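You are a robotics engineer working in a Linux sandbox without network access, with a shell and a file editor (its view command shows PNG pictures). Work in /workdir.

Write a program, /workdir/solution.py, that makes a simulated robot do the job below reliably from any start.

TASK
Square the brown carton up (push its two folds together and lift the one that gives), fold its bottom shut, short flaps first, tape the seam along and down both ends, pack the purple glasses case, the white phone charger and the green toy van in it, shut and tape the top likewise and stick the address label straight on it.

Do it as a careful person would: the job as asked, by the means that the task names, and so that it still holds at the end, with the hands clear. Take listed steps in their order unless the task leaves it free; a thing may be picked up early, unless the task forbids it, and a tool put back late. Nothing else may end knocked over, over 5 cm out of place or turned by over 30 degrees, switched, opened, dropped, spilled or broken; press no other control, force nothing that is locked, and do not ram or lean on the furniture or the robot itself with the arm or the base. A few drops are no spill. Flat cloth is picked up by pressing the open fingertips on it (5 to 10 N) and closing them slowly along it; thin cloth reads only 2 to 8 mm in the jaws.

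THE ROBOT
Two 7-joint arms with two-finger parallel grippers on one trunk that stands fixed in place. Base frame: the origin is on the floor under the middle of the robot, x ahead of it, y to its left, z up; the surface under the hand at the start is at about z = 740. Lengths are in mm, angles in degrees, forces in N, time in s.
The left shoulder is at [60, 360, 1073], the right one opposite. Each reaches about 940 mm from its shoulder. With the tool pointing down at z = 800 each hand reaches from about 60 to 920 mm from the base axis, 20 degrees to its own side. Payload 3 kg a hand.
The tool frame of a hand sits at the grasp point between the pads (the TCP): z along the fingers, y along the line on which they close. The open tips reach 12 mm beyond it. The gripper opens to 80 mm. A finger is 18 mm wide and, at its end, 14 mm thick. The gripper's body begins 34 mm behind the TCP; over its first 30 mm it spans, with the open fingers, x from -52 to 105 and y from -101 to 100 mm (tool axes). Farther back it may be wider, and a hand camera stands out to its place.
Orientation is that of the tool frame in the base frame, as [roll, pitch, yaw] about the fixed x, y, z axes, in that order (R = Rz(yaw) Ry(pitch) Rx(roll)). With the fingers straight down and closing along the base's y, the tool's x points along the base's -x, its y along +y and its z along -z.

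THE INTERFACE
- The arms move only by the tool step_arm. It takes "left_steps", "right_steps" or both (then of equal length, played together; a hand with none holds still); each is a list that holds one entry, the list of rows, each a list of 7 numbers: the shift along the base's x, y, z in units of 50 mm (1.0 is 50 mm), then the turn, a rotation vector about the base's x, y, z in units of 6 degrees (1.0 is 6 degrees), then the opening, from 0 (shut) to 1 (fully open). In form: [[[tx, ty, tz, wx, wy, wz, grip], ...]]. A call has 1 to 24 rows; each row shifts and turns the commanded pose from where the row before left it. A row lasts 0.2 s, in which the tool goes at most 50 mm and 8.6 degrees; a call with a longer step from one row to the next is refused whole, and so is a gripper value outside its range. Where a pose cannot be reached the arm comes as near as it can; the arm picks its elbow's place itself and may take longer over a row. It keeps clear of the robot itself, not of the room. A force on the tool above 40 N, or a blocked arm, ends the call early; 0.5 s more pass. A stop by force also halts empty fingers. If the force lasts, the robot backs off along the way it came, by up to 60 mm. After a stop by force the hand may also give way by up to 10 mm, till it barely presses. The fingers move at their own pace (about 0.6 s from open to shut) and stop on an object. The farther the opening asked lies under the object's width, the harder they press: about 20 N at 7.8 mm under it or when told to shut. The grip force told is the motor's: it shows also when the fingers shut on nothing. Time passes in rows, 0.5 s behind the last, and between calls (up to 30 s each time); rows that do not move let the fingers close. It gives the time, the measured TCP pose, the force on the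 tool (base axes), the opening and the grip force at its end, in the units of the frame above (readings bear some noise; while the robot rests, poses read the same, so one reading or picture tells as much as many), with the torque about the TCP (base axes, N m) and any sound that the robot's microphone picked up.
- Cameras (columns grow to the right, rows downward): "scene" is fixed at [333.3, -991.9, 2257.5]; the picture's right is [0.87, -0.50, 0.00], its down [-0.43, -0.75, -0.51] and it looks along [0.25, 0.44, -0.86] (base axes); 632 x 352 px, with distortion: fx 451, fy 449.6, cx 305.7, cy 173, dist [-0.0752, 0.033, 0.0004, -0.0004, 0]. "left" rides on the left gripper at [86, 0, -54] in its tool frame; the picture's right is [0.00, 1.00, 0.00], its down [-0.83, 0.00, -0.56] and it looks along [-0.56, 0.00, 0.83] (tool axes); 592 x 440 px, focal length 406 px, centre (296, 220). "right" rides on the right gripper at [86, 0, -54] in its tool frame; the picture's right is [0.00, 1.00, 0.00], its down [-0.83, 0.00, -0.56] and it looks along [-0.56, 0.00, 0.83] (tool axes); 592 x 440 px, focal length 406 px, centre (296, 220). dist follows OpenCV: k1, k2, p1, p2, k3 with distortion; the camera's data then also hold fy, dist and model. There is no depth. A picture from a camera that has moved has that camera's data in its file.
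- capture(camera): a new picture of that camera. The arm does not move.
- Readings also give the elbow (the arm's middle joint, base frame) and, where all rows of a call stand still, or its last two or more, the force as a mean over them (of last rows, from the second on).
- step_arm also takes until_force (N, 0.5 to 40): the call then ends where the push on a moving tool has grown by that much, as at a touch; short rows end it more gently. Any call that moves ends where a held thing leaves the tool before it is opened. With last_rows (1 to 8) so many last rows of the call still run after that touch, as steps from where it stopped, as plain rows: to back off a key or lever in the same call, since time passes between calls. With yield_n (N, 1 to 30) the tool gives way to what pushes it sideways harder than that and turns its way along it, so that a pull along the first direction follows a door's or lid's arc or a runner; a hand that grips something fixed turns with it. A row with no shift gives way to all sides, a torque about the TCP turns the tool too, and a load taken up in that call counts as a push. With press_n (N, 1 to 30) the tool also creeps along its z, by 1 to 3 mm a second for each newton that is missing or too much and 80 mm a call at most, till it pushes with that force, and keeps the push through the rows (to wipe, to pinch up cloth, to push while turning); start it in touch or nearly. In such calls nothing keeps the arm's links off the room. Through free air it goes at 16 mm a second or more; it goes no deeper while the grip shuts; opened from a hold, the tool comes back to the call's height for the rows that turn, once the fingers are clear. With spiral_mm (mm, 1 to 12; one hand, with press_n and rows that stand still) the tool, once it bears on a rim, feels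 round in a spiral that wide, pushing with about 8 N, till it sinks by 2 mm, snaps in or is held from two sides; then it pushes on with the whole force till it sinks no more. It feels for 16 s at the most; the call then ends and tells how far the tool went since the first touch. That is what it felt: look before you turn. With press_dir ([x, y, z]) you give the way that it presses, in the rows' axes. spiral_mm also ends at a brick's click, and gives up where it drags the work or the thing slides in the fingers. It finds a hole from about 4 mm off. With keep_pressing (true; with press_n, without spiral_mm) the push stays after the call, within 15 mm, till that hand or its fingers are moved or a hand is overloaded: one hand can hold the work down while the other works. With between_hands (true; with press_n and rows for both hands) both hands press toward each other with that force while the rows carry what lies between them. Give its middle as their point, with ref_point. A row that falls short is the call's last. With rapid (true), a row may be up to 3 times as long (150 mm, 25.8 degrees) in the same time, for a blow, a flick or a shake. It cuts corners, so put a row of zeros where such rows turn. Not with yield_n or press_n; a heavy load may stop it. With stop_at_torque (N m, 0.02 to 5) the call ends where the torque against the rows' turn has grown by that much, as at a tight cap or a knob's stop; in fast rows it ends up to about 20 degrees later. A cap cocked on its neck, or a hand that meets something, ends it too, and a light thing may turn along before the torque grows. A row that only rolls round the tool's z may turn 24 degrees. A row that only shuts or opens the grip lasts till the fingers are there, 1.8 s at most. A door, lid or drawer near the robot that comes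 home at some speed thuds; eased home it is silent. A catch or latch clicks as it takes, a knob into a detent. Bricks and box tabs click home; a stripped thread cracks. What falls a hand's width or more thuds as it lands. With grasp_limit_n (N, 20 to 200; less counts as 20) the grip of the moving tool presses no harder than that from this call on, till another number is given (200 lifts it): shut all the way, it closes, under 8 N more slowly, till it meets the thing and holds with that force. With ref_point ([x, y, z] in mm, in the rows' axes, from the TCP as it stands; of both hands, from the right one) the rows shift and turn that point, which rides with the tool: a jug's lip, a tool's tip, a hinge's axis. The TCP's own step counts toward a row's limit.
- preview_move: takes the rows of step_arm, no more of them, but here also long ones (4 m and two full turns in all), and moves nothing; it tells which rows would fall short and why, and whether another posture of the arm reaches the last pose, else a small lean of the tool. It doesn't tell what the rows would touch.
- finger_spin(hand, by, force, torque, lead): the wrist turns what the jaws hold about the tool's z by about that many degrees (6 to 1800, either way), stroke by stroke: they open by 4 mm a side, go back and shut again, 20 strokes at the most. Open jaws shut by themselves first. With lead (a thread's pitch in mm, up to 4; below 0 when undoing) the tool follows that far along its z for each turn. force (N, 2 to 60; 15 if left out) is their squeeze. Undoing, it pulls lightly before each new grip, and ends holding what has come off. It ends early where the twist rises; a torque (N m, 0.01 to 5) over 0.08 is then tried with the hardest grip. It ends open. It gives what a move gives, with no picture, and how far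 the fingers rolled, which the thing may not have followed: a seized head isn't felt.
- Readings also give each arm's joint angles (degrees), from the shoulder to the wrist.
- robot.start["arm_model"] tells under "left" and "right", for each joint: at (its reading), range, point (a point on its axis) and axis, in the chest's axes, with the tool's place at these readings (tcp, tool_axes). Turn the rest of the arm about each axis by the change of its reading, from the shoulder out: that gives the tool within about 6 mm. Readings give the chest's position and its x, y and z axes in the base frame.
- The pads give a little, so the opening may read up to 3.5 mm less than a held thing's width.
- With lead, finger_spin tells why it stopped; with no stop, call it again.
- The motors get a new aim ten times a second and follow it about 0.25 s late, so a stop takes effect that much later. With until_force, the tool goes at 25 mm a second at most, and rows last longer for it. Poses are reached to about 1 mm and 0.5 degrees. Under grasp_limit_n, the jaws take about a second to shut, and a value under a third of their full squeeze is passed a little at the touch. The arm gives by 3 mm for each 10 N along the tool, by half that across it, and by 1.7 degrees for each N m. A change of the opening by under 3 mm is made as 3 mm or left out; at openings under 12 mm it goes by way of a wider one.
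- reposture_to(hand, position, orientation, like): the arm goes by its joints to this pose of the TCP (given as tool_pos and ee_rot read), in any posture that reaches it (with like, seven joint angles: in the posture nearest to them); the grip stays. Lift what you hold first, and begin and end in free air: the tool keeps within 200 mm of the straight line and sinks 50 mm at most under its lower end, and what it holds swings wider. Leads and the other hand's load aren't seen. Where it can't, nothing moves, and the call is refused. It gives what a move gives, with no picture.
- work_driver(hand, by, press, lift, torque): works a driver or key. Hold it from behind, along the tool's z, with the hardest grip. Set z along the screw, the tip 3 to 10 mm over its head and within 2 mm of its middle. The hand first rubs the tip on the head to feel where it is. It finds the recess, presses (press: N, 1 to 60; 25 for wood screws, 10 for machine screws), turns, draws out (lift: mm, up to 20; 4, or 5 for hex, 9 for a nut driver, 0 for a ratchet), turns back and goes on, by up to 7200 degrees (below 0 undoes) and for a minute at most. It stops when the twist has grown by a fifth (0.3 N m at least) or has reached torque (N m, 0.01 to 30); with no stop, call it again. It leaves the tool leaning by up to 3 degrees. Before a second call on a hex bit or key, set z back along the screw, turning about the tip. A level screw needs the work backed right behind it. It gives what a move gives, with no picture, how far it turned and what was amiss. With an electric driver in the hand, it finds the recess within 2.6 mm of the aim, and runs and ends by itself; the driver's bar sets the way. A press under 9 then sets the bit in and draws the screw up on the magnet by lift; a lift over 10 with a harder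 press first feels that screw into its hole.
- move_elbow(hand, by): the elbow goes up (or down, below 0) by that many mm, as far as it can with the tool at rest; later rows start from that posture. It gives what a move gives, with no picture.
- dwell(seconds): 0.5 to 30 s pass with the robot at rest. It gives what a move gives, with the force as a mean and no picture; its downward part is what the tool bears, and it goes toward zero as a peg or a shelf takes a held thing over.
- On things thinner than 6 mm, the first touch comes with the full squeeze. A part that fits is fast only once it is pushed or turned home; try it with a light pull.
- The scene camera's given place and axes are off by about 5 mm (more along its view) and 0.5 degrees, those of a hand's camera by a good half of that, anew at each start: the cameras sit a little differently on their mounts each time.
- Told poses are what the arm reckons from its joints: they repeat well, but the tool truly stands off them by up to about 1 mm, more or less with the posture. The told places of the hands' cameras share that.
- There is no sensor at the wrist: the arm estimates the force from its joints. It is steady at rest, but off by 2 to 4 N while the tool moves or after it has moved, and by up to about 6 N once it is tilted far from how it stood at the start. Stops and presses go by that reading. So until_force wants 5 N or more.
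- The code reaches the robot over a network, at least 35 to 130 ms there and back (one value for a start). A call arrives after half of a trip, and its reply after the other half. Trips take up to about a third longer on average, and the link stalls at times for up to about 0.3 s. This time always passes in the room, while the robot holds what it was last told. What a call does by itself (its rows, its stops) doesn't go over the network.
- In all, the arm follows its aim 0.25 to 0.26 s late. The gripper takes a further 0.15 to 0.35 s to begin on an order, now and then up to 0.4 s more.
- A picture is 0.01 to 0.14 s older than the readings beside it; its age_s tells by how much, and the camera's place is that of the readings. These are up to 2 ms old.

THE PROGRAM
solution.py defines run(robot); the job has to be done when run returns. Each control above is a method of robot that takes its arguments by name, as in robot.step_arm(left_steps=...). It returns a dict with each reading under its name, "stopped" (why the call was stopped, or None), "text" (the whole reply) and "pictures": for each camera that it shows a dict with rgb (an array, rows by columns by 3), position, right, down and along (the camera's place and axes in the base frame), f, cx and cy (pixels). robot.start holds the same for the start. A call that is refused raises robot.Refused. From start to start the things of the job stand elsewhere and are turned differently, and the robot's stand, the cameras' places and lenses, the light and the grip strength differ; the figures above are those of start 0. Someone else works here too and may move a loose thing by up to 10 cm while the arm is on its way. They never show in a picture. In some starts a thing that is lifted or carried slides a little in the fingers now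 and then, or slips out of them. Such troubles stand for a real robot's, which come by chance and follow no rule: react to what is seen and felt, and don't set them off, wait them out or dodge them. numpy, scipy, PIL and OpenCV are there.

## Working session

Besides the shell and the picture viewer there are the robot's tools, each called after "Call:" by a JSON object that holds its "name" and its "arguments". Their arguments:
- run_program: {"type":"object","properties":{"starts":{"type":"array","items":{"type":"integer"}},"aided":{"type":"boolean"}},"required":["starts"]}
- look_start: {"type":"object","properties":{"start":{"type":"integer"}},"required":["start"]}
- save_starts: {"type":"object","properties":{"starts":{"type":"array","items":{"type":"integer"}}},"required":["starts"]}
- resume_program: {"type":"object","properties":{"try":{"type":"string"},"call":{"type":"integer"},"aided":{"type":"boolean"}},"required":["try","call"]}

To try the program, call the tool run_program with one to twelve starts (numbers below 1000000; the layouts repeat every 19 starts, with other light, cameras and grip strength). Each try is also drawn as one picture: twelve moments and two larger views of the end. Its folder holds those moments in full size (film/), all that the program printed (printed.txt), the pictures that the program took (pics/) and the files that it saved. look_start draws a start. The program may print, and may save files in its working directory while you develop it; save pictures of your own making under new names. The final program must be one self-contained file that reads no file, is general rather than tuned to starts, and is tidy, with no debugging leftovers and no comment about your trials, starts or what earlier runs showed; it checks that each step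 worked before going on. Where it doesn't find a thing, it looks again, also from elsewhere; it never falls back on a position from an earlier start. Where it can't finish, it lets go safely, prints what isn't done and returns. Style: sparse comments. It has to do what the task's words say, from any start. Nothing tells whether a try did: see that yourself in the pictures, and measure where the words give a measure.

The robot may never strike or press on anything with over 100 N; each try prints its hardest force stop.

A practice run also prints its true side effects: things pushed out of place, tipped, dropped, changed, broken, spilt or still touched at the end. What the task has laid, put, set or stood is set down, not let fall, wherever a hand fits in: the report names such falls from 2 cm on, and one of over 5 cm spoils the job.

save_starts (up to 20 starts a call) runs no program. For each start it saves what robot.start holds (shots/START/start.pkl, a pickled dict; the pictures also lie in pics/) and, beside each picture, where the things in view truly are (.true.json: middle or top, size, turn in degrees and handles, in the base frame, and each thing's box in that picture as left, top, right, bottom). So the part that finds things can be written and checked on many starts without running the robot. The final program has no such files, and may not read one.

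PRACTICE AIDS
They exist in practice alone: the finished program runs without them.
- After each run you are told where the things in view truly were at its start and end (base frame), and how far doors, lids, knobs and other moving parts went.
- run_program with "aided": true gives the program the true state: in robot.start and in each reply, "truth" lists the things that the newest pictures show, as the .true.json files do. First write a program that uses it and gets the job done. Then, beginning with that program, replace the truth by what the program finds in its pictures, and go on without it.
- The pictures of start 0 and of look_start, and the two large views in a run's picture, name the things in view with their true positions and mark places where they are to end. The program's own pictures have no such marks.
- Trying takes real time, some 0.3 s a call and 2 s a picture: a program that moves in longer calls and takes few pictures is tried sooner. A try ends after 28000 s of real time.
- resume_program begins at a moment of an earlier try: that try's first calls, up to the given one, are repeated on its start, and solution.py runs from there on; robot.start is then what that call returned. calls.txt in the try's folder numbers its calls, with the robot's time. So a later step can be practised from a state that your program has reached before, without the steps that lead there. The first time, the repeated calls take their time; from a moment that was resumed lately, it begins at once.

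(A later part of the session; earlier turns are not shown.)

```bash
cd /workdir; cat dev/lib0.py; cat dev/st.py; cat dev/e1.py; cat dev/mk.sh
```

```text
import numpy as np, cv2, json
from scipy.spatial.transform import Rotation as Rot

A=lambda *v: np.array(v[0] if len(v)==1 else v,float)
def unit(v): v=np.asarray(v,float); return v/np.linalg.norm(v)
def rot(axis,deg): return Rot.from_rotvec(unit(axis)*np.radians(deg)).as_matrix()
def frame(z,x=None,y=None):
    z=unit(z)
    if x is not None:
        x=unit(np.asarray(x,float)-z*np.dot(x,z)); y=np.cross(z,x)
    else:
        y=unit(np.asarray(y,float)-z*np.dot(y,z)); x=np.cross(y,z)
    return np.column_stack([x,y,z])
X,Y,Z=np.eye(3)
DOWN=frame(-Z,x=-X)
np.set_printoptions(precision=1,suppress=True,linewidth=200)

class Halt(Exception): pass
class Bot:
    def __init__(s,robot):
        s.robot=robot; s.r=robot.start
        s.grip={h:s.r[h+'_finger_gap']/80 for h in('left','right')}
        for h in s.grip:
            if s.r[h+'_grasp_force']>5: s.grip[h]=0
        s.cmd={}; s.sync()
    def sync(s,*hs):
        for h in hs or('left','right'): s.cmd[h]=(s.pos(h),s.ori(h))
    def cp(s,h): return s.cmd[h][0].copy()
    def cr(s,h): return s.cmd[h][1].copy()
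    def pos(s,h): return A(s.r[h+'_tool_pos'])
    def ori(s,h): return Rot.from_euler('xyz',s.r[h+'_ee_rot'],degrees=True).as_matrix()
    def force(s,h): return A(s.r[h+'_ft_force'])
    def rows(s,h,way,step=40,turn=7):
        p,R=s.cmd[h]; g=s.grip[h]; out=[]
        for w in way:
            q=p if w[0] is None else A(w[0]); Q=R if len(w)<2 or w[1] is None else w[1]
            g2=g if len(w)<3 or w[2] is None else w[2]/80
            rv=np.degrees(Rot.from_matrix(Q@R.T).as_rotvec())
            n=max(1,int(np.ceil(max(np.linalg.norm(q-p)/step,np.linalg.norm(rv)/turn))))
            if len(w)>3: n=max(n,w[3])
            for i in range(n): out.append([*((q-p)/n/50),*(rv/n/6),float(np.clip(g2,0,1))])
            p,R,g=q,Q,g2
        s.cmd[h]=(p,R)
        return [[float(x) for x in r] for r in out]
    def go(s,left=None,right=None,step=40,turn=7,ok=False,**kw):
        if left is not None and right is not None and len(left)==len(right):
            rows={'left':[],'right':[]}
            for l,r in zip(left,right):
                keep=dict(s.cmd); n=max(len(s.rows('left',[l],step,turn)),len(s.rows('right',[r],step,turn))); s.cmd=keep
                for h,w in(('left',l),('right',r)):
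                    w=(list(w)+[None]*3)[:3]
                    if w[2] is None and rows[h]: w[2]=rows[h][-1][6]*80
                    rows[h]+=s.rows(h,[(*w,n)],step,turn)
        else: rows={h:s.rows(h,w,step,turn) for h,w in(('left',left),('right',right)) if w is not None}
        n=max(len(r) for r in rows.values())
        for h,r in rows.items(): r+= [[0]*6+[r[-1][6]]]*(n-len(r))
        for i in range(0,n,24):
            s.r=s.robot.step_arm(**{h+'_steps':[r[i:i+24]] for h,r in rows.items()},**kw)
            for h,r in rows.items(): s.grip[h]=r[i:i+24][-1][6]
            odd=[l for l in s.r['text'].split('\n') if l and not l.startswith(('left_','right_','right j','left j','chest','clock','stopped','stops so far'))]
            if odd: print('   note:',odd)
            why=s.r['stopped'] or ('reach' if any('out of reach' in l for l in odd) else None)
            if why:
                s.sync()
                if ok or ('until_force' in kw and 'as was asked' in why): return why
                print('   stopped:',why[:130]); ff(s,'HALT'); raise Halt(why)
    def mv(s,h,p=None,R=None,g=None,**kw): return s.go(**{h:[(p,R,g)]},**kw)
    def st(s,tag=''):
        print(tag,'t=%.1f'%s.r['clock'],*[f"{h[0]}: {s.pos(h)} {A(s.r[h+'_ee_rot'])} F{s.force(h)} gap {s.r[h+'_finger_gap']} gf {s.r[h+'_grasp_force']}" for h in('left','right')],sep=' | ')
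    def cap(s,c,name=None):
        c_=s.robot.capture(camera=c); s.r={**s.r,**c_}; p=c_['pictures'][c]
        if name:
            cv2.imwrite(name+'.png',p['rgb'][...,::-1])
            json.dump({k:(np.asarray(v).tolist()) for k,v in p.items() if k!='rgb'},open(name+'.json','w'))
        return p
    def truth(s):
        t=s.r.get('truth') or []
        if isinstance(t,dict): t=t['things']
        return {x['name']:x for x in t}
    def repost(s,h,p,R,like=None):
        kw={} if like is None else {'like':[float(x) for x in like]}
        s.r=s.robot.reposture_to(hand=h,position=[float(x) for x in p],orientation=[float(x) for x in Rot.from_matrix(R).as_euler('xyz',degrees=True)],**kw); s.cmd[h]=(A(p),R)
CAM_P=A(86,0,-54); CAM_R=np.column_stack([[0,1,0],[-.8274,0,-.5615],[-.5615,0,.8274]])
def look_pose(target,along,dist,right=Y):
    along=unit(along); r=unit(A(right)-along*np.dot(right,along)); d=np.cross(along,r)
    R=np.column_stack([r,d,along])@np.linalg.inv(CAM_R)
    R=Rot.from_matrix(R).as_matrix()
    return A(target)-along*dist-R@CAM_P,R
def hinges(b):
    T=b.truth()
    return ' '.join(''.join(w[0] for w in n.split()[2:])+'=%g'%t['now'] for n,t in sorted(T.items()) if 'now' in t)+(' in%s yaw%g'%(T['brown carton inside']['top'],T['brown carton inside']['yaw']) if 'brown carton inside' in T else '')
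def fs(b,tag=''): print(tag,'L',b.pos('left'),b.force('left'),'R',b.pos('right'),b.force('right'),hinges(b))
def tilt(d,t,cam):
    """fingers lean t degrees from straight down toward the level direction d; camera on d's side (cam=1) or opposite"""
    z=-Z*np.cos(np.radians(t))+unit(d)*np.sin(np.radians(t))
    return frame(z,x=cam*(unit(d)*np.cos(np.radians(t))+Z*np.sin(np.radians(t))))
def print(*a,**k):
    import builtins
    with open('log.txt','a') as f: builtins.print(*a,**k,file=f)
def wall(b):
    T=b.truth()
    for n in('left','right'):
        if f'brown carton {n} wall' in T: return T[f'brown carton {n} wall']['now']
    if 'brown carton back wall' in T: return 180-T['brown carton back wall']['now']

def ang(b,*names):
    T=b.truth(); return ' '.join(''.join(w[0] for w in n.split()[2:])+'=%.0f'%t['now'] for n,t in sorted(T.items()) if 'now' in t and 'flap' in n and abs(t['now'])>1.5)+' W=%s'%wall(b)
def ff(b,tag=''):
    I=b.truth().get('brown carton inside',{})
    print(tag,'L',b.pos('left').round().astype(int),b.force('left').round(1),'R',b.pos('right').round().astype(int),b.force('right').round(1),ang(b),'in',I.get('top'),I.get('yaw'))
def sind(a): return np.sin(np.radians(a))
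def cosd(a): return np.cos(np.radians(a))
def front(b):
    T=b.truth()
    if 'brown carton' in T: return A(T['brown carton']['centre']),T['brown carton']['yaw']
    for n in ('front bottom flap','front top flap'):
        if 'brown carton '+n in T:
            t=T['brown carton '+n]; a=A(t['axis'])*(-1 if 'bottom' in n else 1); return A(t['pivot']),np.degrees(np.arctan2(a[1],a[0]))
    return None,None
def ff(b,tag=''):
    c,y=front(b)
    print(tag,'t%.1f'%b.r['clock'],'L',b.pos('left').round().astype(int),b.force('left').round(1),'R',b.pos('right').round().astype(int),b.force('right').round(1),ang(b),'f',c,y)
HB=922.5; LX,LY=121.75,86.75
RS=frame(-Z,x=-Y)
def both(b,W,**k): return b.go(left=[w[0] for w in W],right=[w[1] for w in W],**k)
def on_flap(hinge,out,g,cam,r=66,gap=None,lean=0):
    d=Z*cosd(g)+out*sind(g)
    return hinge+r*d,frame(-d*cosd(lean)-cam*sind(lean),x=cam),gap
def let_go(b,h,back=45,gap=30):
    b.go(**{h:[(None,None,gap,4),(b.cp(h)-back*b.cr(h)[:,2],None,gap)]},step=15)
def stand_up(b,F,th,C):
    u,w=-Y,X
    H=F+(170*cosd(th)+110)*u+(170*sind(th)+2)*Z-50*w
    def ori(a): return frame(w*cosd(a)-Z*sind(a),x=u)
    a=45; R=ori(a); m=-w*sind(a)-Z*cosd(a)
    p=H-72*w-14*Z-25*m
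    b.go(right=[(p-50*w+80*Z,R,50),(p-45*w,)])
    b.go(right=[(p,)],step=10)
    b.go(right=[(H-72*R[:,2],R,0,5),(None,None,0,3)],step=10); ff(b,'pinch')
    end=A(700,H[1]+30,0); W=[]
    for r in (20,45,60,75,90):
        R=ori(max(r,a)); h=H*(1-r/90)+end*r/90; h[2]=742+185*sind(r)+66*cosd(r)+(8 if r<90 else 25)
        W.append((h-70*R[:,2],R))
    b.go(right=W,step=20,turn=5); ff(b,'up')
    q=C+85*A(sind(28),-cosd(28),0)+A(1.75,10,HB+3.5)
    b.go(right=[(q+94*Z,),(q+80*Z,)],step=20,turn=5)
    b.go(right=[(q+50*Z,)],step=5,until_force=6); ff(b,'down')
    b.go(right=[(None,None,30,4),(q+130*Z,None,30)],step=15); ff(b,'free')
def ends(C,th,g=(0,0),dz=0,r=66,gap=None):
    G=rot(Z,-max(0,th-90)/2); n=G@A(cosd(th),sind(th),0); t=G@A(-sind(th),cosd(th),0)
    return [on_flap(C+s*(120*G@Y+1.75*n-28*t)+(HB+dz)*Z,s*n,k,s*t,r,gap) for s,k in zip((1,-1),g)]
def square(b,C):
    both(b,[ends(C,27,r=130,gap=44),ends(C,27)],step=30); both(b,[[(None,None,0,6)]*2]); ff(b,'pinch')
    both(b,[ends(C,t,(6,6),4) for t in (30,45,60,75,90,105,120,135)],step=12,turn=5); ff(b,'135')
    both(b,[ends(C,t,(6,6),4) for t in (120,105,90.5)]+[ends(C,90.5,(6,6))],step=12,turn=5); ff(b,'90')
    both(b,[ends(C,90.5,g) for g in ((25,20),(48,35),(70,45),(50,22),(30,0))],step=12,turn=6); ff(b,'splay')
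def tuck(b,h,hinge,out,R,deep=171):
    def at(a,r,lean=0):
        d=Z*cosd(a)-out*sind(a); n=out*cosd(a)+Z*sind(a); G=rot(np.cross(out,Z),lean)
        return hinge+r*d+1.75*n+G@(12*Z-out*(20 if a<=90 else 14)),G@R,40*(a<=90)
    arc=[(20,54),(40,54),(60,54),(75,54),(90,54),(100,41),(115,41),(130,42),(145,42),(160,42,8),(171,44,15)]
    b.go(**{h:[(hinge+66*Z-8*out,R,16,3),(*at(8,54),4)]})
    b.go(**{h:[at(*x) for x in arc[:5]]},step=8); ff(b,'90')
    b.go(**{h:[(*at(93,41),5)]+[at(*x) for x in arc[5:] if x[0]<=deep]},step=6,turn=4); ff(b,'deep')
    b.go(**{h:[at(*x) for x in arc[:4:-1] if x[0]<=deep]+[(hinge-54*out+50*Z,),(hinge-20*out+130*Z,)]},step=15); ff(b,'rest')
def shorts_y(b,C):
    O=C+HB*Z
    tuck(b,'right',O+A(-28,-LX,0),-Y,frame(-Z,x=X))
    near=O+A(-LY,-95,3.5)
    b.go(right=[on_flap(near,-X,0,-Y,130,40,25),on_flap(near,-X,0,-Y,68,40,25),(None,None,0,6)],step=30); ff(b,'near')
    b.go(left=[ends(C,90,(g,0))[0] for g in (15,0)],step=12)
    tuck(b,'left',O+A(28,LX,0),Y,DOWN)
def swing(b,C,C2):
    near=C+A(-LY,0,HB+3.5)
    b.go(left=[(C2+A(-20,260,1060),DOWN,40)])
    b.go(right=[(None,None,36,4),on_flap(near,-X,0,-Y),(None,None,0,6)],step=25); ff(b,'regrip')
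    W=[]
    for a in (0,15,30,45,60,75,90):
        G=rot(Z,a); c=C+(C2-C)*a/90
        W.append(on_flap(c+G@A(-LY,0,HB+3.5+(2 if a<90 else 0)),-G@X,0,-G@Y))
    b.go(right=W,step=15,turn=5); ff(b,'swung')
def push(O,s,a,r):
    d=Z*cosd(a)-s*Y*sind(a); n=s*Y*cosd(a)+Z*sind(a); R=tilt(-s*Y,30,-1)
    k=A(-9,0,12) if a<60 else A(9,0,12)
    return O+3.5*Z+s*LY*Y+r*d+1.75*n-R@k,R,60
LARC=[(-25,76),(0,72),(20,66),(40,60),(59,56),(75,40),(90,40)]
def longs(b,C,H):
    O=A(C[0],C[1],H)
    p,R,_=push(O,1,-25,76); b.go(left=[(p+A(0,60,40),R,60),(p,)],step=30); ff(b,'off')
    b.go(left=[push(O,1,*x) for x in LARC[:3]],step=8); ff(b,'F20')
    b.go(left=[push(O,1,*x) for x in LARC[3:]],step=10); ff(b,'F')
    b.go(left=[(b.cp('left')-4*Z,)]); ff(b,'press')
    let_go(b,'right',60)
    b.go(right=[(O+A(0,-160,125),push(O,-1,0,0)[1],60),push(O,-1,-25,76)],step=20); ff(b,'off')
    b.go(right=[push(O,-1,*x) for x in LARC],step=10); ff(b,'N'); b.cap('scene','a2')
    both(b,[(push(O,1,*x),push(O,-1,*x)) for x in [(75,40),(59,56),(40,66),(30,100)]],step=15); ff(b,'rest')
    b.go(right=[(O+A(0,-300,150),DOWN)],left=[(O+A(-80,60,130),DOWN,80)]); b.cap('scene','a3')
    b.go(left=[(O+A(-80,0,100),),(O+A(-80,0,19),)],step=10); ff(b,'hold')
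    b.go(left=[(O+A(-80,0,14),)],step=3); ff(b,'hold'); b.cap('scene','a4'); b.cap('left','a5')
def run(robot):
    b=Bot(robot); ff(b)
    C1=A(660,-110,0); C=A(640,-110,0)
    try: stand_up(b,A(735,-65,743.5),20.4,C1); square(b,C1); shorts_y(b,C1); swing(b,C1,C); longs(b,C,HB)
    except Halt: pass
#!/bin/bash
cd /workdir; cat dev/lib0.py dev/kin.py "$@" > solution.py; python3 -m py_compile solution.py
```

```bash
cd /workdir; cat dev/gun.py; echo ------; cat dev/e2.py; echo ------; sed -n '/^def run/,$p' runs/033_start9/solution.py; echo -----; cat dev/e4.py; echo ----; cat dev/e3.py
```

```text
GP=A(-40,-18,0); RT=np.diag([-1.,1,-1]); ROLLER=A(141.5,-52,0)
def gun(c,a):
    Gn=np.column_stack([A(cosd(a),0,-sind(a)),A(sind(a),0,cosd(a)),-Y])
    return A(c)+Gn@(GP-ROLLER),Gn@RT
def take_gun(b,O,yaw):
    G=rot(Z,yaw)
    b.go(right=[(O+G@GP+130*Z,G@RT,50),(O+G@GP,)],step=30)
    b.go(right=[(None,None,0,6)]); b.go(right=[(b.cp('right')+130*Z,)],step=20)
KNOWN=('brown carton','label feeder','red tape gun','address label','purple','white phone','green toy')
def gg(b,tag=''):
    ff(b,tag); print('    T',b.r['right_wrist_torque'],b.r['right_finger_gap'],[{k:v for k,v in t.items() if k!='box'} for n,t in b.truth().items() if not n.startswith(KNOWN) or ('tape' in n and 'gun' not in n)])
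def side_hold(b,O,T):
    R=tilt(-Y,45,-1); k=A(9,0,12); c=A(O[0],O[1]+62,T)
    b.go(left=[(b.cp('left')+A(0,0,30),),(b.cp('left')+A(0,130,70),),(c+A(0,30,60)-R@k,R,80),(c+6*Z-R@k,)],step=25)
    b.go(left=[(c-6*Z-R@k,)],step=4)
------
def run(robot):
    b=Bot(robot); C=A(640,-110,0); T=927.75; XF=C[0]+123.5+2; XN=C[0]-123.5+2
    def g(x,z,a): return gun((x,-110,z),a)
    try:
        b.go(right=[g(XN-7,T-5,17),g(XN-7,T-42,17)],step=6); gg(b,'down')
        for a in (35,45,50,55,60):
            d=max(12,27*cosd(112-a))-5
            b.go(right=[g(XN-d,T-42,a)],step=6,turn=3); gg(b,a)
        b.cap('scene','a3')
        b.go(right=[g(XN-12,T-48,60)],step=3); gg(b,'draw')
        b.go(right=[g(XN-50,T-48,60)],step=5); gg(b,'away')
        b.go(right=[g(XN-90,T-48,50)],step=5); gg(b,'away'); b.cap('scene','a4')
        b.go(left=[(b.cp('left')+A(0,40,60),),look_pose((XN,-110,T-20),(.55,-1,-.8),250,right=-X)]); b.cap('left','a5'); gg(b,'look')
    except Halt: pass
------
def run(robot):
    b=Bot(robot); C=A(640,-110,0); T=927.75; XF=C[0]+123.5+2; XN=C[0]-123.5+2
    def g(x,z,a): return gun((x,-110,z),a)
    try:
        take_gun(b,A(749,-596,769),10)
        b.go(right=[((720,-450,1000),gun((0,0,0),60)[1]),gun((XF+40,-250,T-20),95),g(XF+30,T-55,95)]); gg(b,'near')
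        b.go(right=[g(XF+9,T-55,97),(None,None,None,2)],step=5); gg(b,'on')
        b.go(right=[g(XF+9,T-2,97),g(XF+8,T+8,95),g(XF+4,T+14,92)],step=5); gg(b,'edge')
        b.go(right=[g(XF-8,T+15,88),g(XF-20,T+12,85)],step=4,turn=3); gg(b,'over')
        b.go(right=[g(XF-55,T+11,82)],step=6); gg(b,'top')
        side_hold(b,C,T); gg(b,'side'); b.cap('left','a0')
        b.go(right=[g(XF-100,T+10,45),g(C[0],T+8,32)],step=8,turn=4); gg(b,'mid'); b.cap('left','a1')
        b.go(right=[g(XN+5,T+8,32)],step=10); gg(b,'end')
        b.go(right=[g(XN-9*sind(t),T+9*cosd(t),32-t/6) for t in (0,22,45,68,90)],step=4,turn=3); gg(b,'round')
        b.go(right=[g(XN-10,T-70,17)],step=6); gg(b,'down'); b.cap('scene','a2')
        for a in (35,50,58,66,74):
            d=max(12,27.5*cosd(117-a))-2
            b.go(right=[g(XN-d,T-70,a)],step=6,turn=3); gg(b,a)
        b.cap('scene','a3')
        b.go(right=[g(XN-50,T-70,74)],step=5); gg(b,'away')
        b.go(right=[g(XN-90,T-70,74)],step=5); gg(b,'away'); b.cap('scene','a4')
        b.go(left=[(b.cp('left')+A(0,40,60),),look_pose((XN,-110,T-20),(.55,-1,-.8),250,right=-X)]); b.cap('left','a5'); gg(b,'look')
    except Halt: pass
-----
def run(robot):
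    b=Bot(robot); T=b.truth(); L=T['address label']; c=A(L['centre'])
    th={55:45,97:35,43:60}[min((55,97,43),key=lambda y:abs(y-c[1]))]
    d=rot(Z,L['yaw']+90)@X; e=c-57*d
    def ori(d,a): return frame(d*cosd(a)-Z*sind(a),x=np.cross(Z,d))
    def lg(t):
        l=b.truth().get('address label',{}); print(t,'t%.1f'%b.r['clock'],b.pos('left'),b.force('left'),b.r['left_finger_gap'],{k:v for k,v in l.items() if k not in('box','name')})
    def cap(n): b.cap('right',n); lg(n)
    R=ori(d,th); p=e+14*d+1*Z-12*R[:,2]
    try:
        b.go(left=[(p-50*d+120*Z,R,36),(p-40*d,)],right=[look_pose(e,(.45,1,-.35),270,right=-X)])
        b.go(left=[(p,)],step=8); cap('a0')
        b.go(left=[(None,None,0,6)]); cap('a1')
        b.go(left=[(p-10*d+15*Z,)],step=4,ok=True); cap('a2')
        b.go(left=[(p-25*d+60*Z,)],step=6,ok=True); cap('a3')
        b.go(left=[(p-60*d+140*Z,)],step=10,ok=True); lg('off')
        R=ori(X,55); q=A(612,-130,753)
        b.go(right=[(b.cp('right')+A(0,-120,60),),look_pose(q+A(45,0,25),(.1,1,-.3),260,right=-X)])
        b.go(left=[(q+150*Z,R),(q+100*Z,)],ok=True); cap('a4')
        for i,z in enumerate((70,45,26)):
            b.go(left=[(q+z*Z,)],step=5,ok=True); cap('a%d'%(5+i))
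        b.go(left=[(None,None,14,4)],ok=True); cap('a8')
        b.go(left=[(b.cp('left')-25*X+3*Z,)],step=4,ok=True); cap('a9')
        b.go(left=[(b.cp('left')-20*X+60*Z,)],step=8,ok=True); cap('b0')
        b.go(left=[(q+A(70,0,90),DOWN,0),(q+A(70,0,25),)]); b.go(left=[(q+A(70,0,8),)],step=4); lg('press')
        b.go(left=[(q+A(15,0,8),)],step=6); lg('wipe'); b.go(left=[(q+A(15,0,90),)]); cap('b1')
    except Halt: pass
----
def run(robot):
    b=Bot(robot); T=dict(b.truth())
    def cap(h,n):
        b.cap(h,n); T.update(b.truth())
        c=json.load(open(n+'.json')); c['truth']=b.truth(); c['tool']=[b.pos(h).tolist(),b.ori(h).tolist()]; json.dump(c,open(n+'.json','w'))
    try:
        b.go(left=[look_pose((720,110,750),(.3,0,-1),420)],right=[look_pose((720,-300,750),(.3,0,-1),420)])
        cap('left','L1'); cap('right','R1')
        b.go(right=[look_pose((740,-600,750),(.4,0,-1),380)]); cap('right','R2')
        g=T['red tape gun']; G=rot(Z,g['yaw'])
        b.go(right=[(A(g['centre'])+G@A(-10,-18,130),G@DOWN)],ok=True); cap('right','R3')
        for k,n in(('purple glasses case','I0'),('white phone charger','I1'),('green toy van','I2')):
            t=T[k]; y=t['yaw']+(90 if k[0]=='w' else 0); y=(y+90)%180-90
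            b.go(left=[(A(t['centre'])+130*Z,rot(Z,y)@DOWN)],ok=True); cap('left',n)
        t=T['address label']
        b.go(left=[look_pose(t['centre'],(.6,0,-1),230)],ok=True); cap('left','L2')
        w=T['brown carton left wall']; ax=A(w['axis']); u=A(-ax[1],ax[0],0); c=A(w['pivot'])+35*u; c[2]=752
        R=frame(-Z,y=-u)
        b.go(right=[(c+150*Z,R),(c+25*Z,)]); cap('right','R4'); ff(b,'a')
        b.go(right=[(c-5*Z,)],until_force=8); ff(b,'touch'); c=b.cp('right')
        b.go(right=[(c-3*Z,)]); ff(b,'press'); c=b.cp('right'); print(b.truth().get('brown carton left wall'))
        b.go(right=[(c+A(-30,10,0),)],step=8); ff(b,'drag'); cap('right','R5'); print(b.truth().get('brown carton left wall'))
        b.go(right=[(None,rot(Z,10 if ax[1]>0 else -10)@R)],turn=2); ff(b,'turn'); cap('right','R6');print(b.truth().get('brown carton left wall'))
        b.go(right=[(b.cp('right')+60*Z,)])
    except Halt: pass
```

```bash
cd /workdir; cat dev/kin.py; echo -----; cat dev/vis0.py; echo -----; cat dev/off.py; echo ----; cat dev/t_fing.py; echo ----; cat dev/lay.py; echo; sed -n '/^def run/,$p' runs/015_start9/solution.py; ls runs
```

```text
class Arm:
    """Kinematics from robot.start['arm_model']."""
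    def __init__(s,start,h):
        m=start['arm_model'][h]
        C=A(start['chest axes']).T; c=A(start['chest position'])
        s.at=A(m['at']); s.lo,s.hi=A(m['range']).T
        s.pt=A(m['point'])@C.T+c; s.ax=np.array([unit(a) for a in A(m['axis'])@C.T])
        s.tcp=C@A(m['tcp'])+c; s.R0=Rot.from_matrix(C@A(m['tool_axes']).T).as_matrix()
    def fk(s,q,full=False):
        R=np.eye(3); t=np.zeros(3); P=[]; W=[]
        Rs=Rot.from_rotvec(s.ax*np.radians(q-s.at)[:,None]).as_matrix()
        for p,a,Ri in zip(s.pt,s.ax,Rs):
            P.append(R@p+t); W.append(R@a)
            t=t+R@(p-Ri@p); R=R@Ri
        p=R@s.tcp+t; R=R@s.R0
        return (p,R,np.array(P),np.array(W)) if full else (p,R)
    def ik(s,p,R,q0,it=60,center=0.0):
        q=A(q0).copy()
        for i in range(it):
            pp,RR,P,W=s.fk(q,True)
            e=np.r_[(p-pp)/300,Rot.from_matrix(R@RR.T).as_rotvec()]
            err=np.linalg.norm(e)
            if err<1e-3 and (center==0 or i>it//2): break
            J=np.vstack([np.cross(W,pp-P).T/300,W.T])
            free=np.ones(7)
            for _ in range(3):
                Jf=J*free; Ji=Jf.T@np.linalg.inv(Jf@Jf.T+1e-3*np.eye(6))
                dq=np.degrees(Ji@(e*min(1,.4/max(err,1e-9))))
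                if center and i<it*.7:
                    u=(q-(s.lo+s.hi)/2)/((s.hi-s.lo)/2)
                    dq+=(np.eye(7)-Ji@Jf)@(-center*u**5*free)
                bad=((q+dq<s.lo)|(q+dq>s.hi))&(free>0)
                if not bad.any(): break
                free[bad]=0
            q=np.clip(q+dq,s.lo,s.hi)
        return q,err*300
    def margin(s,q): return np.minimum(q-s.lo,s.hi-q).min()
-----
def project(c,P):
    D=np.asarray(P,float)-A(c['position']); x=D@A(c['right']); y=D@A(c['down']); z=D@A(c['along'])
    z=np.where(z<1,1e-3,z); x,y=x/z,y/z
    if 'dist' in c:
        k1,k2,p1,p2,k3=c['dist']; r2=x*x+y*y; k=1+k1*r2+k2*r2**2+k3*r2**3
        x,y=x*k+2*p1*x*y+p2*(r2+2*x*x),y*k+p1*(r2+2*y*y)+2*p2*x*y
    return np.stack([c['cx']+c['f']*x,c['cy']+c.get('fy',c['f'])*y],-1)
def ortho(c,o,ex,ey,w,h,res=1.):
    u,v=np.meshgrid(np.arange(w)*res,np.arange(h)*res)
    uv=project(c,A(o)+u[...,None]*A(ex)+v[...,None]*A(ey)).astype(np.float32)
    return cv2.remap(c['rgb'],uv[...,0]-.5,uv[...,1]-.5,cv2.INTER_CUBIC)
def ray(c,u,v):
    return unit(A(c['along'])+A(c['right'])*(u-c['cx'])/c['f']+A(c['down'])*(v-c['cy'])/c.get('fy',c['f']))
def hit(c,u,v,z):
    d=ray(c,u,v); o=A(c['position']); return o+d*(z-o[2])/d[2]
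def tri(obs):
    M=np.zeros((3,3)); b=np.zeros(3)
    for c,u,v in obs:
        d=ray(c,u,v); Pm=np.eye(3)-np.outer(d,d); M+=Pm; b+=Pm@A(c['position'])
    return np.linalg.solve(M,b)
-----
import pickle,sys
exec(open('/workdir/dev/lib0.py').read()); exec(open('/workdir/dev/kin.py').read())
S=pickle.load(open('/workdir/shots/9/start.pkl','rb'))
ARM={h:Arm(S,h) for h in('left','right')}
def best(h,p,R,n=12,seed=0):
    a=ARM[h]; rng=np.random.default_rng(seed); out=[]
    for i in range(n):
        q0=a.at if i==0 else np.clip(a.at+rng.normal(0,1,7)*A(40,30,40,30,70,50,80),a.lo,a.hi)
        q,e=a.ik(A(p),R,q0,center=20)
        if e<2: out.append((a.margin(q),q))
    return sorted(out,key=lambda x:-x[0])
exec(open('/workdir/dev/vis0.py').read())
import glob
def rundir(n): return sorted(glob.glob('/workdir/runs/*'))[-1] if n=='last' else glob.glob(f'/workdir/runs/{n:03d}_*')[0]
def load(n,name):
    d=rundir(n); c=json.load(open(f'{d}/{name}.json')); c['rgb']=cv2.imread(f'{d}/{name}.png')[...,::-1].copy(); return c
def show(im): cv2.imwrite('/workdir/pics/m.png',np.ascontiguousarray(im[...,::-1]))
def grid(im,x0,y0,res,step=10):
    im=im.copy()
    for x in range(int(np.ceil(x0/step))*step,int(x0+im.shape[1]*res),step):
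        u=int((x-x0)/res); cv2.line(im,(u,0),(u,8),(255,255,0),1)
        if x%(2*step)==0: cv2.putText(im,str(x),(u-10,20),0,.35,(255,255,0),1)
        for y in range(int(np.ceil(y0/step))*step,int(y0+im.shape[0]*res),step): cv2.circle(im,(u,int((y-y0)/res)),1,(255,255,0),-1)
    for y in range(int(np.ceil(y0/step))*step,int(y0+im.shape[0]*res),step):
        if y%(2*step)==0: cv2.putText(im,str(y),(0,int((y-y0)/res)+4),0,.35,(255,255,0),1)
    return im
import builtins; print=builtins.print
def track(h,poses,q0=None,verbose=True,center=6):
    a=ARM[h]; q=a.at if q0 is None else A(q0); p,R=a.fk(q); out=[]
    for P,Q in poses:
        rv=Rot.from_matrix(Q@R.T).as_rotvec(); n=int(max(np.linalg.norm(P-p)/40,np.degrees(np.linalg.norm(rv))/8))+1
        for i in range(1,n+1):
            q,e=a.ik(p+(P-p)*i/n,Rot.from_rotvec(rv*i/n).as_matrix()@R,q,it=12,center=center)
        q,e=a.ik(A(P),Q,q,it=20)
        p,R=A(P),Q; out.append((q,e))
        if verbose: print(h[0],A(P),np.round(q).astype(int),'err %.0f margin %.0f'%(e,a.margin(q)))
    return out
----
exec(open('dev/off.py').read())
def pic(n,h):
    S=pickle.load(open(f'/workdir/shots/{n}/start.pkl','rb')); return S,S['pictures'][h]
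def sample(g,p): return cv2.remap(g,np.float32(p[...,0]-.5),np.float32(p[...,1]-.5),cv2.INTER_LINEAR,borderMode=cv2.BORDER_REPLICATE)
def chevron(g,p0,s):
    """apex of the white/black border; s=+1 left finger"""
    arms=[unit((s*.48,-.88)),unit((s*.46,.89))]
    d=np.mgrid[-30:31,-30:31].reshape(2,-1).T+p0
    sc=[]
    for a in arms:
        n=A(-a[1],a[0]); n*=np.sign(n[0])*s
        P=d[:,None]+np.arange(6,40,2.)[None,:,None]*a
        sc.append((sample(g,P-2*n)-sample(g,P+2*n)).mean(1))
    k=np.argmax(np.minimum(*sc)); p=d[k]; L=[]
    for a in arms:
        n=A(-a[1],a[0]); n*=np.sign(n[0])*s
        t=np.arange(10,36,1.); o=np.arange(-5,5.01,.25)
        v=sample(g,p+t[:,None,None]*a+o[None,:,None]*n).mean(0)
        w=np.maximum(0,-np.diff(v)); w=np.maximum(0,w-.3*w.max())
        L.append((n,n@p+w@(o[1:]-.125)/w.sum()))
    return np.linalg.solve([l[0] for l in L],[l[1] for l in L]),np.minimum(*sc)[k]
if __name__=='__main__':
  out=[]
  for n in range(19):
    for h in('left','right'):
        S,c=pic(n,h); R=Rot.from_euler('xyz',S[h+'_ee_rot'],degrees=True).as_matrix(); p=A(S[h+'_tool_pos'])
        g=np.float32(c['rgb']).mean(2)
        a,sa=chevron(g,A(56,390),1); b,sb=chevron(g,A(536,390),-1)
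        print(n,h[0],p,R.T@(A(c['position'])-p),np.round(R.T@A(c['along']),3).tolist(),round(c['f'],1),c['cx'],c['cy'],a,b,int(sa),int(sb),S[h+'_finger_gap'],'dist' in c)
        out.append([*a,*b])
  print(np.mean(out,0),np.std(out,0))
----
import json,numpy as np,glob,cv2,pickle
def things(n):
    T={}
    for f in glob.glob(f'/workdir/shots/{n}/pics/*.true.json'):
        for t in json.load(open(f))['things']: T.setdefault(t['name'],t)
    if 'brown carton' not in T:
        t=T['brown carton left wall']; ax=np.array(t['axis']); yaw=np.degrees(np.arctan2(ax[0],-ax[1])); u=np.array([np.cos(np.radians(yaw)),np.sin(np.radians(yaw)),0])
        T['brown carton']=dict(centre=(np.array(t['pivot'])-50*u-8*np.array([0,0,1])).tolist(),yaw=round(yaw),foot_top_z=[t['pivot'][2]-10])
    return T
def rect(c,s,yaw):
    a=np.radians(yaw); u=np.array([np.cos(a),np.sin(a)]); v=np.array([-u[1],u[0]])
    return np.array([np.array(c[:2])+i*s[0]/2*u+j*s[1]/2*v for i,j in((1,1),(1,-1),(-1,-1),(-1,1))])
if __name__=='__main__':
    M=np.full((4*330,5*290,3),255,np.uint8)
    for n in range(19):
        T=things(n); ox,oy=(n%5)*290,(n//5)*330
        P=lambda p:np.int32([[ox+(420-q[1])/4.6,oy+(1150-q[0])/2.3*.5+20] for q in p])
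        c=T['brown carton']; a=np.radians(c['yaw']); u=np.array([np.cos(a),np.sin(a)])
        s=f"{n:2d} fold {np.array(c['centre'][:2])-120*u} yaw {c['yaw']} z {c['foot_top_z'][0]}".replace('  ',' ')
        cv2.polylines(M,[P(rect(np.array(c['centre'][:2])+85*u,(410,272),c['yaw']))],True,(0,100,160))
        for k,col in(('purple glasses case',(160,0,160)),('white phone charger',(90,90,90)),('green toy van',(0,160,0)),('address label',(255,0,0)),('red tape gun',(0,0,255))):
            if k in T:
                t=T[k]; s+=' | %s %d,%d,%d'%(k.split()[-1][:4],*t['centre'][:2],t['yaw'])
                cv2.polylines(M,[P(rect(t['centre'],t['size'],t['yaw']))],True,col)
        cv2.polylines(M,[P(rect((640,-110),(247,177),0))],True,(200,200,200))
        cv2.putText(M,str(n),(ox+5,oy+15),0,.5,(0,0,0))
        print(s)
    cv2.imwrite('/workdir/pics/m.png',np.vstack([M[i*330:i*330+190] for i in range(4)]))

def run(robot):
    b=Bot(robot); I=b.truth()['brown carton inside']
    u=rot(Z,I['yaw'])@X; w=np.cross(Z,u)
    F=A(I['top'])+44.5*w-120*u; F[2]=743.5
    b.mv('left',(675,5,900),DOWN,80); b.mv('left',(675,5,760)); b.go(left=[(None,None,0,4)])
    b.go(left=[((675,5,830),),((660,270,830),),((660,270,761),)]); b.go(left=[(None,None,80,4),((660,270,900),None,80)])
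    K=A(-9,0,12)
    def P(c,R,g=None): return (c-R@K,R,g)
    RL=tilt(u,8,-1); RR=tilt(-u,8,-1)
    G=F+410*u+6*Z
    b.go(left=[P(F-10*u+120*Z,RL,60)],right=[P(G+10*u+120*Z,RR,60)])
    b.go(left=[P(F-10*u,RL)],right=[P(G+10*u,RR)],step=15); ff(b)
    b.go(left=[P(F+15*u,RL)],right=[P(G-15*u,RR)],step=3); ff(b,'squeeze')
    def arc(th): return F+(240+170*cosd(th))*u+170*sind(th)*Z
    def seq(S,step):
        b.go(left=[P(F+pre*u+max(0,t-8)*.05*Z,tilt(u,t,-1)) for th,pre,t in S],right=[P(arc(th)-pre*u,RR) for th,pre,t in S],step=step); ff(b,S[-1])
    seq([(6,15,8),(10,13,8),(15,9,8),(20,7,8)],3)
    seq([(30,5,12),(40,4,15),(50,3,20)],8)
    seq([(40,3,20),(30,2,20),(20,0,20),(15,-5,20)],8)
    b.go(right=[(b.cp('right')+20*u,)],step=8); ff(b,'free')
    b.cap('scene','a0')
002_start9
003_start9
004_start9
005_start9
006_start2
007_start2
008_start2
009_start2
010_start2
011_start2
012_start2
013_start2
014_start2
015_start9
016_start9
017_start9
018_start9
019_start9
020_start9
021_start9
022_start9
023_start9
024_start9
025_start9
026_start9
027_start9
028_start9
029_start9
030_start9
031_start9
032_start9
033_start9
034_start9
035_start19
035_start22
035_start26
035_start32
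035_start33
035_start35
036_start11
036_start12
036_start5
037_start11
037_start12
037_start5
```

```bash
cd /workdir; python3 dev/lay.py; cat dev/lg; cat dev/mm.py; cat dev/mont.py; sed -n '/^def run/,$p' runs/016_start9/solution.py | head -40; nproc; free -g
```

```text
 0 fold [ 750.70077212 -107.16783175] yaw -98.0 z 740.0 | case 782,36,115 | char 649,32,61 | van 744,227,109 | labe 915,83,-87 | gun 768,-618,-8
 1 fold [ 732.16221868 -111.82306964] yaw -80.0 z 740.0 | case 601,-3,-114 | char 724,218,82 | van 729,80,-132 | labe 860,94,-101
 2 fold [662.0594259 -68.65791429] yaw -85 z 740.0 | case 773,156,-98 | char 628,61,-18 | van 662,226,-12 | labe 879,119,-81
 3 fold [735. -65.] yaw -90.0 z 740.0 | case 772,22,69 | char 627,19,-128 | van 809,180,50 | labe 875,55,-90
 4 fold [665.90571123 -94.01827658] yaw -89.0 z 740.0 | case 645,13,10 | char 663,119,-102 | van 670,193,-166 | labe 815,106,-102
 5 fold [735. -65.] yaw -90 z 740.0 | case 750,209,165 | char 586,60,-84 | van 751,-32,0 | labe 875,55,-90
 6 fold [ 735. -165.] yaw -90.0 z 740.0 | case 706,-63,-179 | char 687,76,103 | van 788,75,22 | labe 875,-45,-90
 7 fold [ 760.5434554 -101.37964723] yaw -107 z 740.0 | case 629,53,166 | char 634,162,-127 | van 776,132,7 | labe 907,40,-121
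 8 fold [790.0424172 -86.23688551] yaw -110.0 z 740.0 | case 655,12,13 | char 642,143,14 | van 785,108,24 | labe 894,23,-81
 9 fold [735. -65.] yaw -90.0 z 740.0 | case 675,5,2 | char 598,195,123 | van 699,145,-99 | labe 875,55,-90 | gun 749,-596,10
10 fold [ 721.2278642 -108.47739913] yaw -81.0 z 740.0 | case 644,-7,17 | char 675,161,162 | van 782,77,70 | labe 888,115,-76
11 fold [718.38362454 -9.55879695] yaw -100 z 740.0 | case 647,77,-8 | char 618,172,-45 | van 703,211,-92 | labe 885,97,-96
12 fold [ 674.1879396 -100.07310076] yaw -92.0 z 740.0 | case 660,-13,12 | char 681,91,157 | van 654,221,-148 | labe 864,43,-73
13 fold [778.00415395 -67.97034882] yaw -111.0 z 740.0 | case 659,89,126 | char 743,290,-79 | van 632,232,-151 | labe 797,100,-96
14 fold [6.76541311e+02 5.43363771e-01] yaw -85.0 z 740.0 | case 726,109,-27 | char 753,244,-110 | van 836,256,99 | labe 952,202,-100
15 fold [ 735. -115.] yaw -90.0 z 740.0 | case 675,-45,2 | char 695,33,5 | van 696,146,132 | labe 875,5,-90
16 fold [ 640.39546239 -119.14471444] yaw -64.0 z 740.0 | case 657,-10,-11 | char 638,228,46 | van 722,131,5 | labe 843,54,-120
17 fold [ 735. -165.] yaw -90.0 z 740.0 | case 737,104,-166 | char 680,-72,-105 | van 781,-38,-8 | labe 875,-45,-90 | gun 749,-696,10
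18 fold [ 681.16221868 -145.82306964] yaw -80.0 z 740.0 | case 759,-33,22 | char 594,-55,34 | van 735,140,68 | labe 892,65,-90
#!/bin/bash
d=$(ls -d /workdir/runs/* | tail -1); cat $d/log.txt
import sys,glob,os
from PIL import Image,ImageDraw
# usage: mm.py cols scale glob...
os.path.exists("/workdir/pics/m.png") and os.remove("/workdir/pics/m.png")
cols=int(sys.argv[1]); sc=float(sys.argv[2]); fs=[]
for n in sys.argv[3:]: fs+=sorted(glob.glob(f'/workdir/runs/{n}.png'))
ims=[Image.open(f).convert('RGB') for f in fs]
w=int(max(i.width for i in ims)*sc); h=int(max(i.height for i in ims)*sc)
M=Image.new('RGB',(w*cols,h*((len(ims)+cols-1)//cols)))
for j,(f,im) in enumerate(zip(fs,ims)):
    im=im.resize((int(im.width*sc),int(im.height*sc)),Image.LANCZOS); ImageDraw.Draw(im).text((3,3),f[14:-4].replace('start',''),fill=(255,255,0))
    M.paste(im,(w*(j%cols),h*(j//cols)))
M.save('/workdir/pics/m.png'); print(len(ims),M.size)
import sys,glob,os
from PIL import Image,ImageDraw
os.path.exists("/workdir/pics/m.png") and os.remove("/workdir/pics/m.png")
# usage: mont.py cols scale run name...
cols=int(sys.argv[1]); sc=float(sys.argv[2])
run=sys.argv[3]
d=sorted(glob.glob('/workdir/runs/*'))[-1] if run=='last' else glob.glob(f'/workdir/runs/{int(run):03d}_*')[0]
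fs=[]
for n in sys.argv[4:]: fs+=sorted(glob.glob(f'{d}/{n}.png'))
ims=[Image.open(f).convert('RGB') for f in fs]
w=int(max(i.width for i in ims)*sc); h=int(max(i.height for i in ims)*sc)
M=Image.new('RGB',(w*cols,h*((len(ims)+cols-1)//cols)))
for j,(f,im) in enumerate(zip(fs,ims)):
    im=im.resize((int(im.width*sc),int(im.height*sc)),Image.LANCZOS); ImageDraw.Draw(im).text((3,3),os.path.basename(f)[:-4],fill=(255,255,0))
    M.paste(im,(w*(j%cols),h*(j//cols)))
M.save('/workdir/pics/m.png'); print(d,len(ims),M.size)
def run(robot):
    b=Bot(robot)
    u=-Y; w=X; F=A(735,-65,743.5)
    K=A(-9,0,12)
    def P(c,R,g=None): return (c-R@K,R,g)
    RR=tilt(-u,8,-1)
    def arc(th): return F+(240+170*cosd(th))*u+170*sind(th)*Z
    def seq(S,step):
        b.go(left=[P(F+pre*u+.6*Z,tilt(u,t,-1)) for th,pre,t in S],right=[P(arc(th)-pre*u,RR) for th,pre,t in S],step=step); ff(b,S[-1])
    seq([(60,3,30),(70,3,38),(75,3,40)],8)
    seq([(60,2,40),(45,1,30),(30,0,20)],10)
    seq([(25,-2,20),(20,-8,20),(20,-25,20)],10)
    b.go(left=[(b.cp('left')+100*Z,),((560,200,1050),rot(Z,-90)@DOWN)],right=[(b.cp('right')+100*Z,),((580,-300,950),frame(-Z,x=u))]); ff(b,'free')
    th=wall(b); H=F+(170*cosd(th)+45)*u+(170*sind(th)+2)*Z-50*w
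    def ori(a): return frame(w*cosd(a)-Z*sind(a),x=u)
    a=45; R=ori(a); m=-w*sind(a)-Z*cosd(a)
    p=H-72*w-14*Z-25*m
    b.go(right=[(p-50*w+80*Z,R,50),(p-45*w,)]); ff(b,'pre')
    b.go(right=[(p,)],step=10); ff(b,'in')
    g=H-70*R[:,2]
    b.go(right=[(g,R,0,5),(None,None,0,3)],step=10); ff(b,'pinch'); print(b.r['right_finger_gap'],b.r['right_grasp_force']); b.cap('scene','a1')
    end=A(750,-200,0)
    for r in (20,45,60,75,90):
        t=np.radians(r); R=ori(max(r,a))
        h=H*(1-r/90)+end*r/90; h[2]=742+185*np.sin(t)+66*np.cos(t)+(8 if r<90 else 6)
        b.go(right=[(h-70*R[:,2],R)],step=20,turn=5); ff(b,r)
    b.cap('scene','a2'); b.cap('left','b1'); b.cap('right','b2'); ff(b)
    for n,t in b.truth().items():
        if 'bottom flap' in n: print(n[13:],t['pivot'],t['axis'],t['now'])
2
               total        used        free      shared  buff/cache   available
Mem:               3           0           3           0           0           3
Swap:              0           0           0
```

View /workdir/start0/pics/000_scene.png

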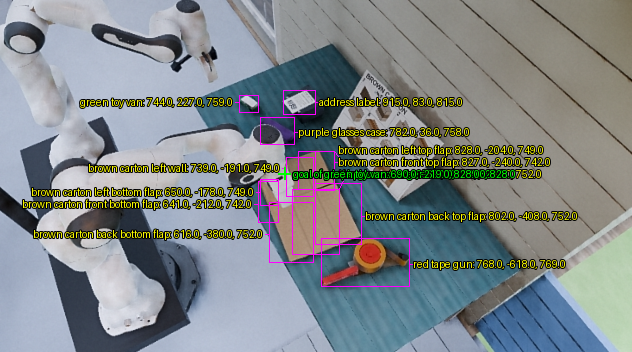

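```bash
cd /workdir; python3 dev/mm.py 3 0.6 '035_start19/L1' '035_start19/R1' '035_start19/R2' '035_start22/L1' '035_start22/R1' '035_start22/R2' '035_start33/L1' '035_start33/R1' '035_start33/R2'
```

```text
9 (1065, 792)
```

View /workdir/pics/m.png

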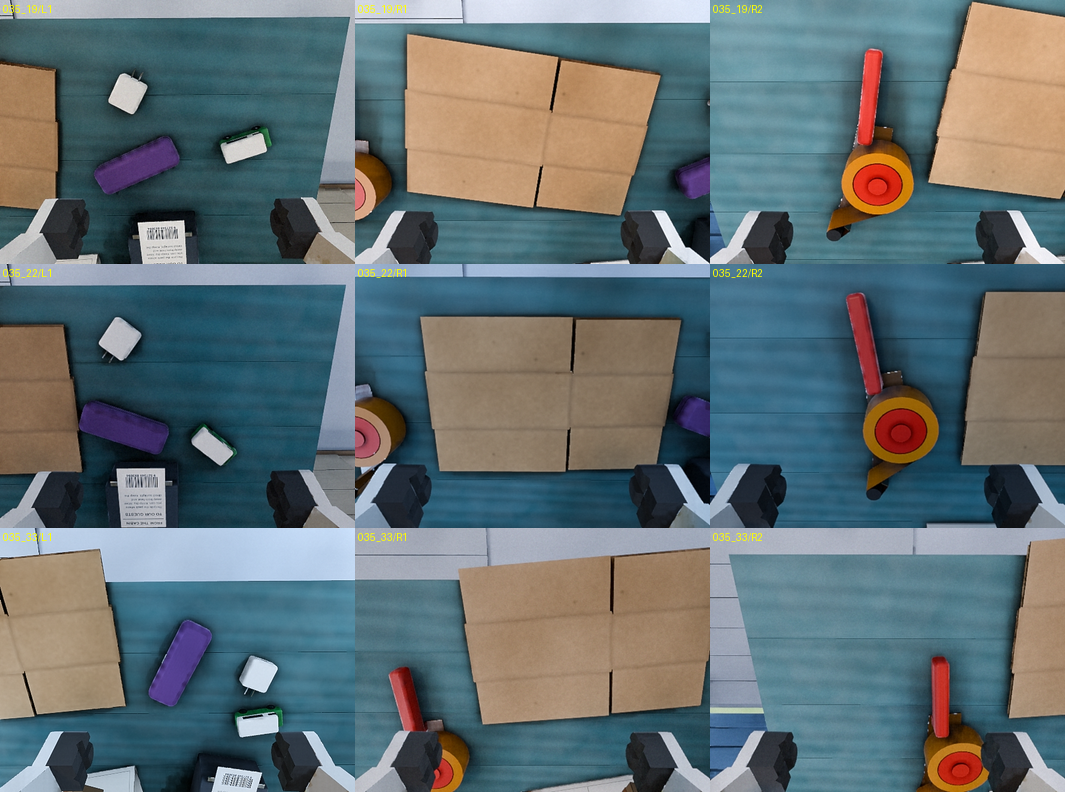

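```bash
cd /workdir; for r in 015 016; do echo == $r; cat runs/${r}_start9/log.txt | cut -c1-220; done; cat runs/016_start9/calls.txt | cut -c1-150 | head -30
```

```text
== 015
 L [735 -44 754] [-1.3 -1.5  0.7] R [ 734 -495  761] [0.5 0.7 2. ]  W=2.0 in [690.0, -185.0, 828.0] -90.0
squeeze L [739 -56 754] [ 1.5 25.1  2.1] R [ 734 -485  762] [  0.3 -25.5   2. ]  W=2.4 in [695.0, -186.0, 828.0] -90.0
(20, 7, 8) L [737 -55 754] [ 1.2 11.3  1.1] R [ 734 -475  814] [  0.6 -11.3   3. ]  W=20.5 in [693.0, -186.0, 829.0] -90.0
(50, 3, 20) L [736 -52 754] [0.5 3.2 1.7] R [ 735 -424  886] [ 1.1 -5.3  2.7]  W=51.1 in [692.0, -187.0, 830.0] -90.0
(15, -5, 20) L [734 -49 754] [-1.7 -4.6  3.9] R [ 734 -484  798] [1.5 0.4 1.9]  W=12.1 in [692.0, -185.0, 828.0] -90.0
free L [734 -49 754] [-1.7 -3.9  3.7] R [ 734 -504  798] [ 0.1 -0.3  2. ]  W=12.1 in [692.0, -185.0, 828.0] -90.0
== 016
(75, 3, 40) L [738 -55 757] [-3.2  0.1 16.4] R [ 735 -355  921] [ 1.5 -3.   7.7]  W=80.8 in [692.0, -194.0, 834.0] -91.0
(30, 0, 20) L [735 -54 754] [0.  2.8 3.2] R [ 734 -464  839] [ 1.8 -6.   4.1]  W=30.8 in [692.0, -188.0, 830.0] -90.0
(20, -25, 20) L [733 -33 754] [-1.2 -6.4  4.6] R [ 734 -498  810] [1.4 0.9 1.4]  W=20.4 in [691.0, -185.0, 828.0] -90.0
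free L [ 559  197 1049] [-1.3  1.  -0.4] R [ 580 -296  948] [0.5 0.  2.2]  W=20.4 in [691.0, -185.0, 828.0] -90.0
pre L [ 559  197 1049] [-0.1  1.2  2. ] R [ 585 -265  806] [ 0.3 -1.   0.3]  W=20.4 in [691.0, -185.0, 828.0] -90.0
in L [ 559  197 1048] [-0.1  1.2  1.9] R [ 631 -265  806] [-0.6 -2.   0.6]  W=20.4 in [691.0, -185.0, 828.0] -90.0
pinch L [ 559  197 1049] [0.1 0.9 1.9] R [ 635 -266  853] [-0.6 -0.7  0.7] bbf=-16 ftf=2 W=2.0 in [719.0, -176.0, 884.0] -91.0
5.1 32.7
20 L [ 559  197 1048] [0.4 0.6 1.1] R [ 650 -250  923] [-1.4 -1.   0.7] bbf=-7 ftf=2 W=9.7 in [733.0, -162.0, 918.0] -91.0
45 L [ 559  197 1048] [0.4 0.8 0.9] R [ 667 -231  974] [-0.4  0.3 -0.4] bbf=-3 ftf=2 W=29.6 in [715.0, -162.0, 925.0] -90.0
60 L [ 559  197 1049] [0.5 0.7 0.8] R [ 693 -219 1002] [-0.5 -1.2 -0.4] bbf=-3 W=30.5 in [725.0, -152.0, 940.0] -90.0
75 L [ 559  197 1049] [0.3 0.3 1.1] R [ 721 -208 1012] [ 1.8 -0.8 -0.5] bbf=-3 W=29.6 in [738.0, -140.0, 945.0] -90.0
90 L [ 559  197 1049] [-0.6  0.9  1.2] R [ 749 -196 1001] [ 0.   1.2 -0.4] bbf=-3 W=29.4 in [749.0, -127.0, 931.0] -90.0
 L [ 559  197 1049] [-0.6  0.9  1.2] R [ 749 -196 1001] [ 0.   1.2 -0.4] bbf=-3 W=29.4 in [749.0, -128.0, 932.0] -90.0
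back bottom flap [749.0, -276.0, 940.0] [0.0, -1.0, 0.01] -3.4
front bottom flap [662.0, -128.0, 933.0] [0.0, 1.0, -0.01] 0.2
left bottom flap [707.0, -81.0, 931.0] [0.49, -0.87, 0.04] -0.0
right bottom flap [704.0, -323.0, 934.0] [-0.49, 0.87, -0.04] 0.1
1 1.8 s step_arm
2 3.2 s step_arm
3 5.3 s step_arm
4 8.2 s step_arm
5 10.9 s step_arm
6 14.9 s step_arm
7 17.9 s step_arm
8 20.3 s step_arm
9 24.5 s step_arm
10 27.6 s step_arm
11 30.2 s step_arm
12 34.0 s step_arm
13 35.8 s step_arm
14 39.1 s step_arm
15 43.7 s step_arm
16 45.3 s step_arm
17 47.5 s step_arm
18 47.7 s capture
19 49.1 s step_arm
20 50.3 s step_arm
21 51.7 s step_arm
22 53.1 s step_arm
23 54.4 s step_arm
24 54.5 s capture
25 54.7 s capture
26 54.9 s capture
```

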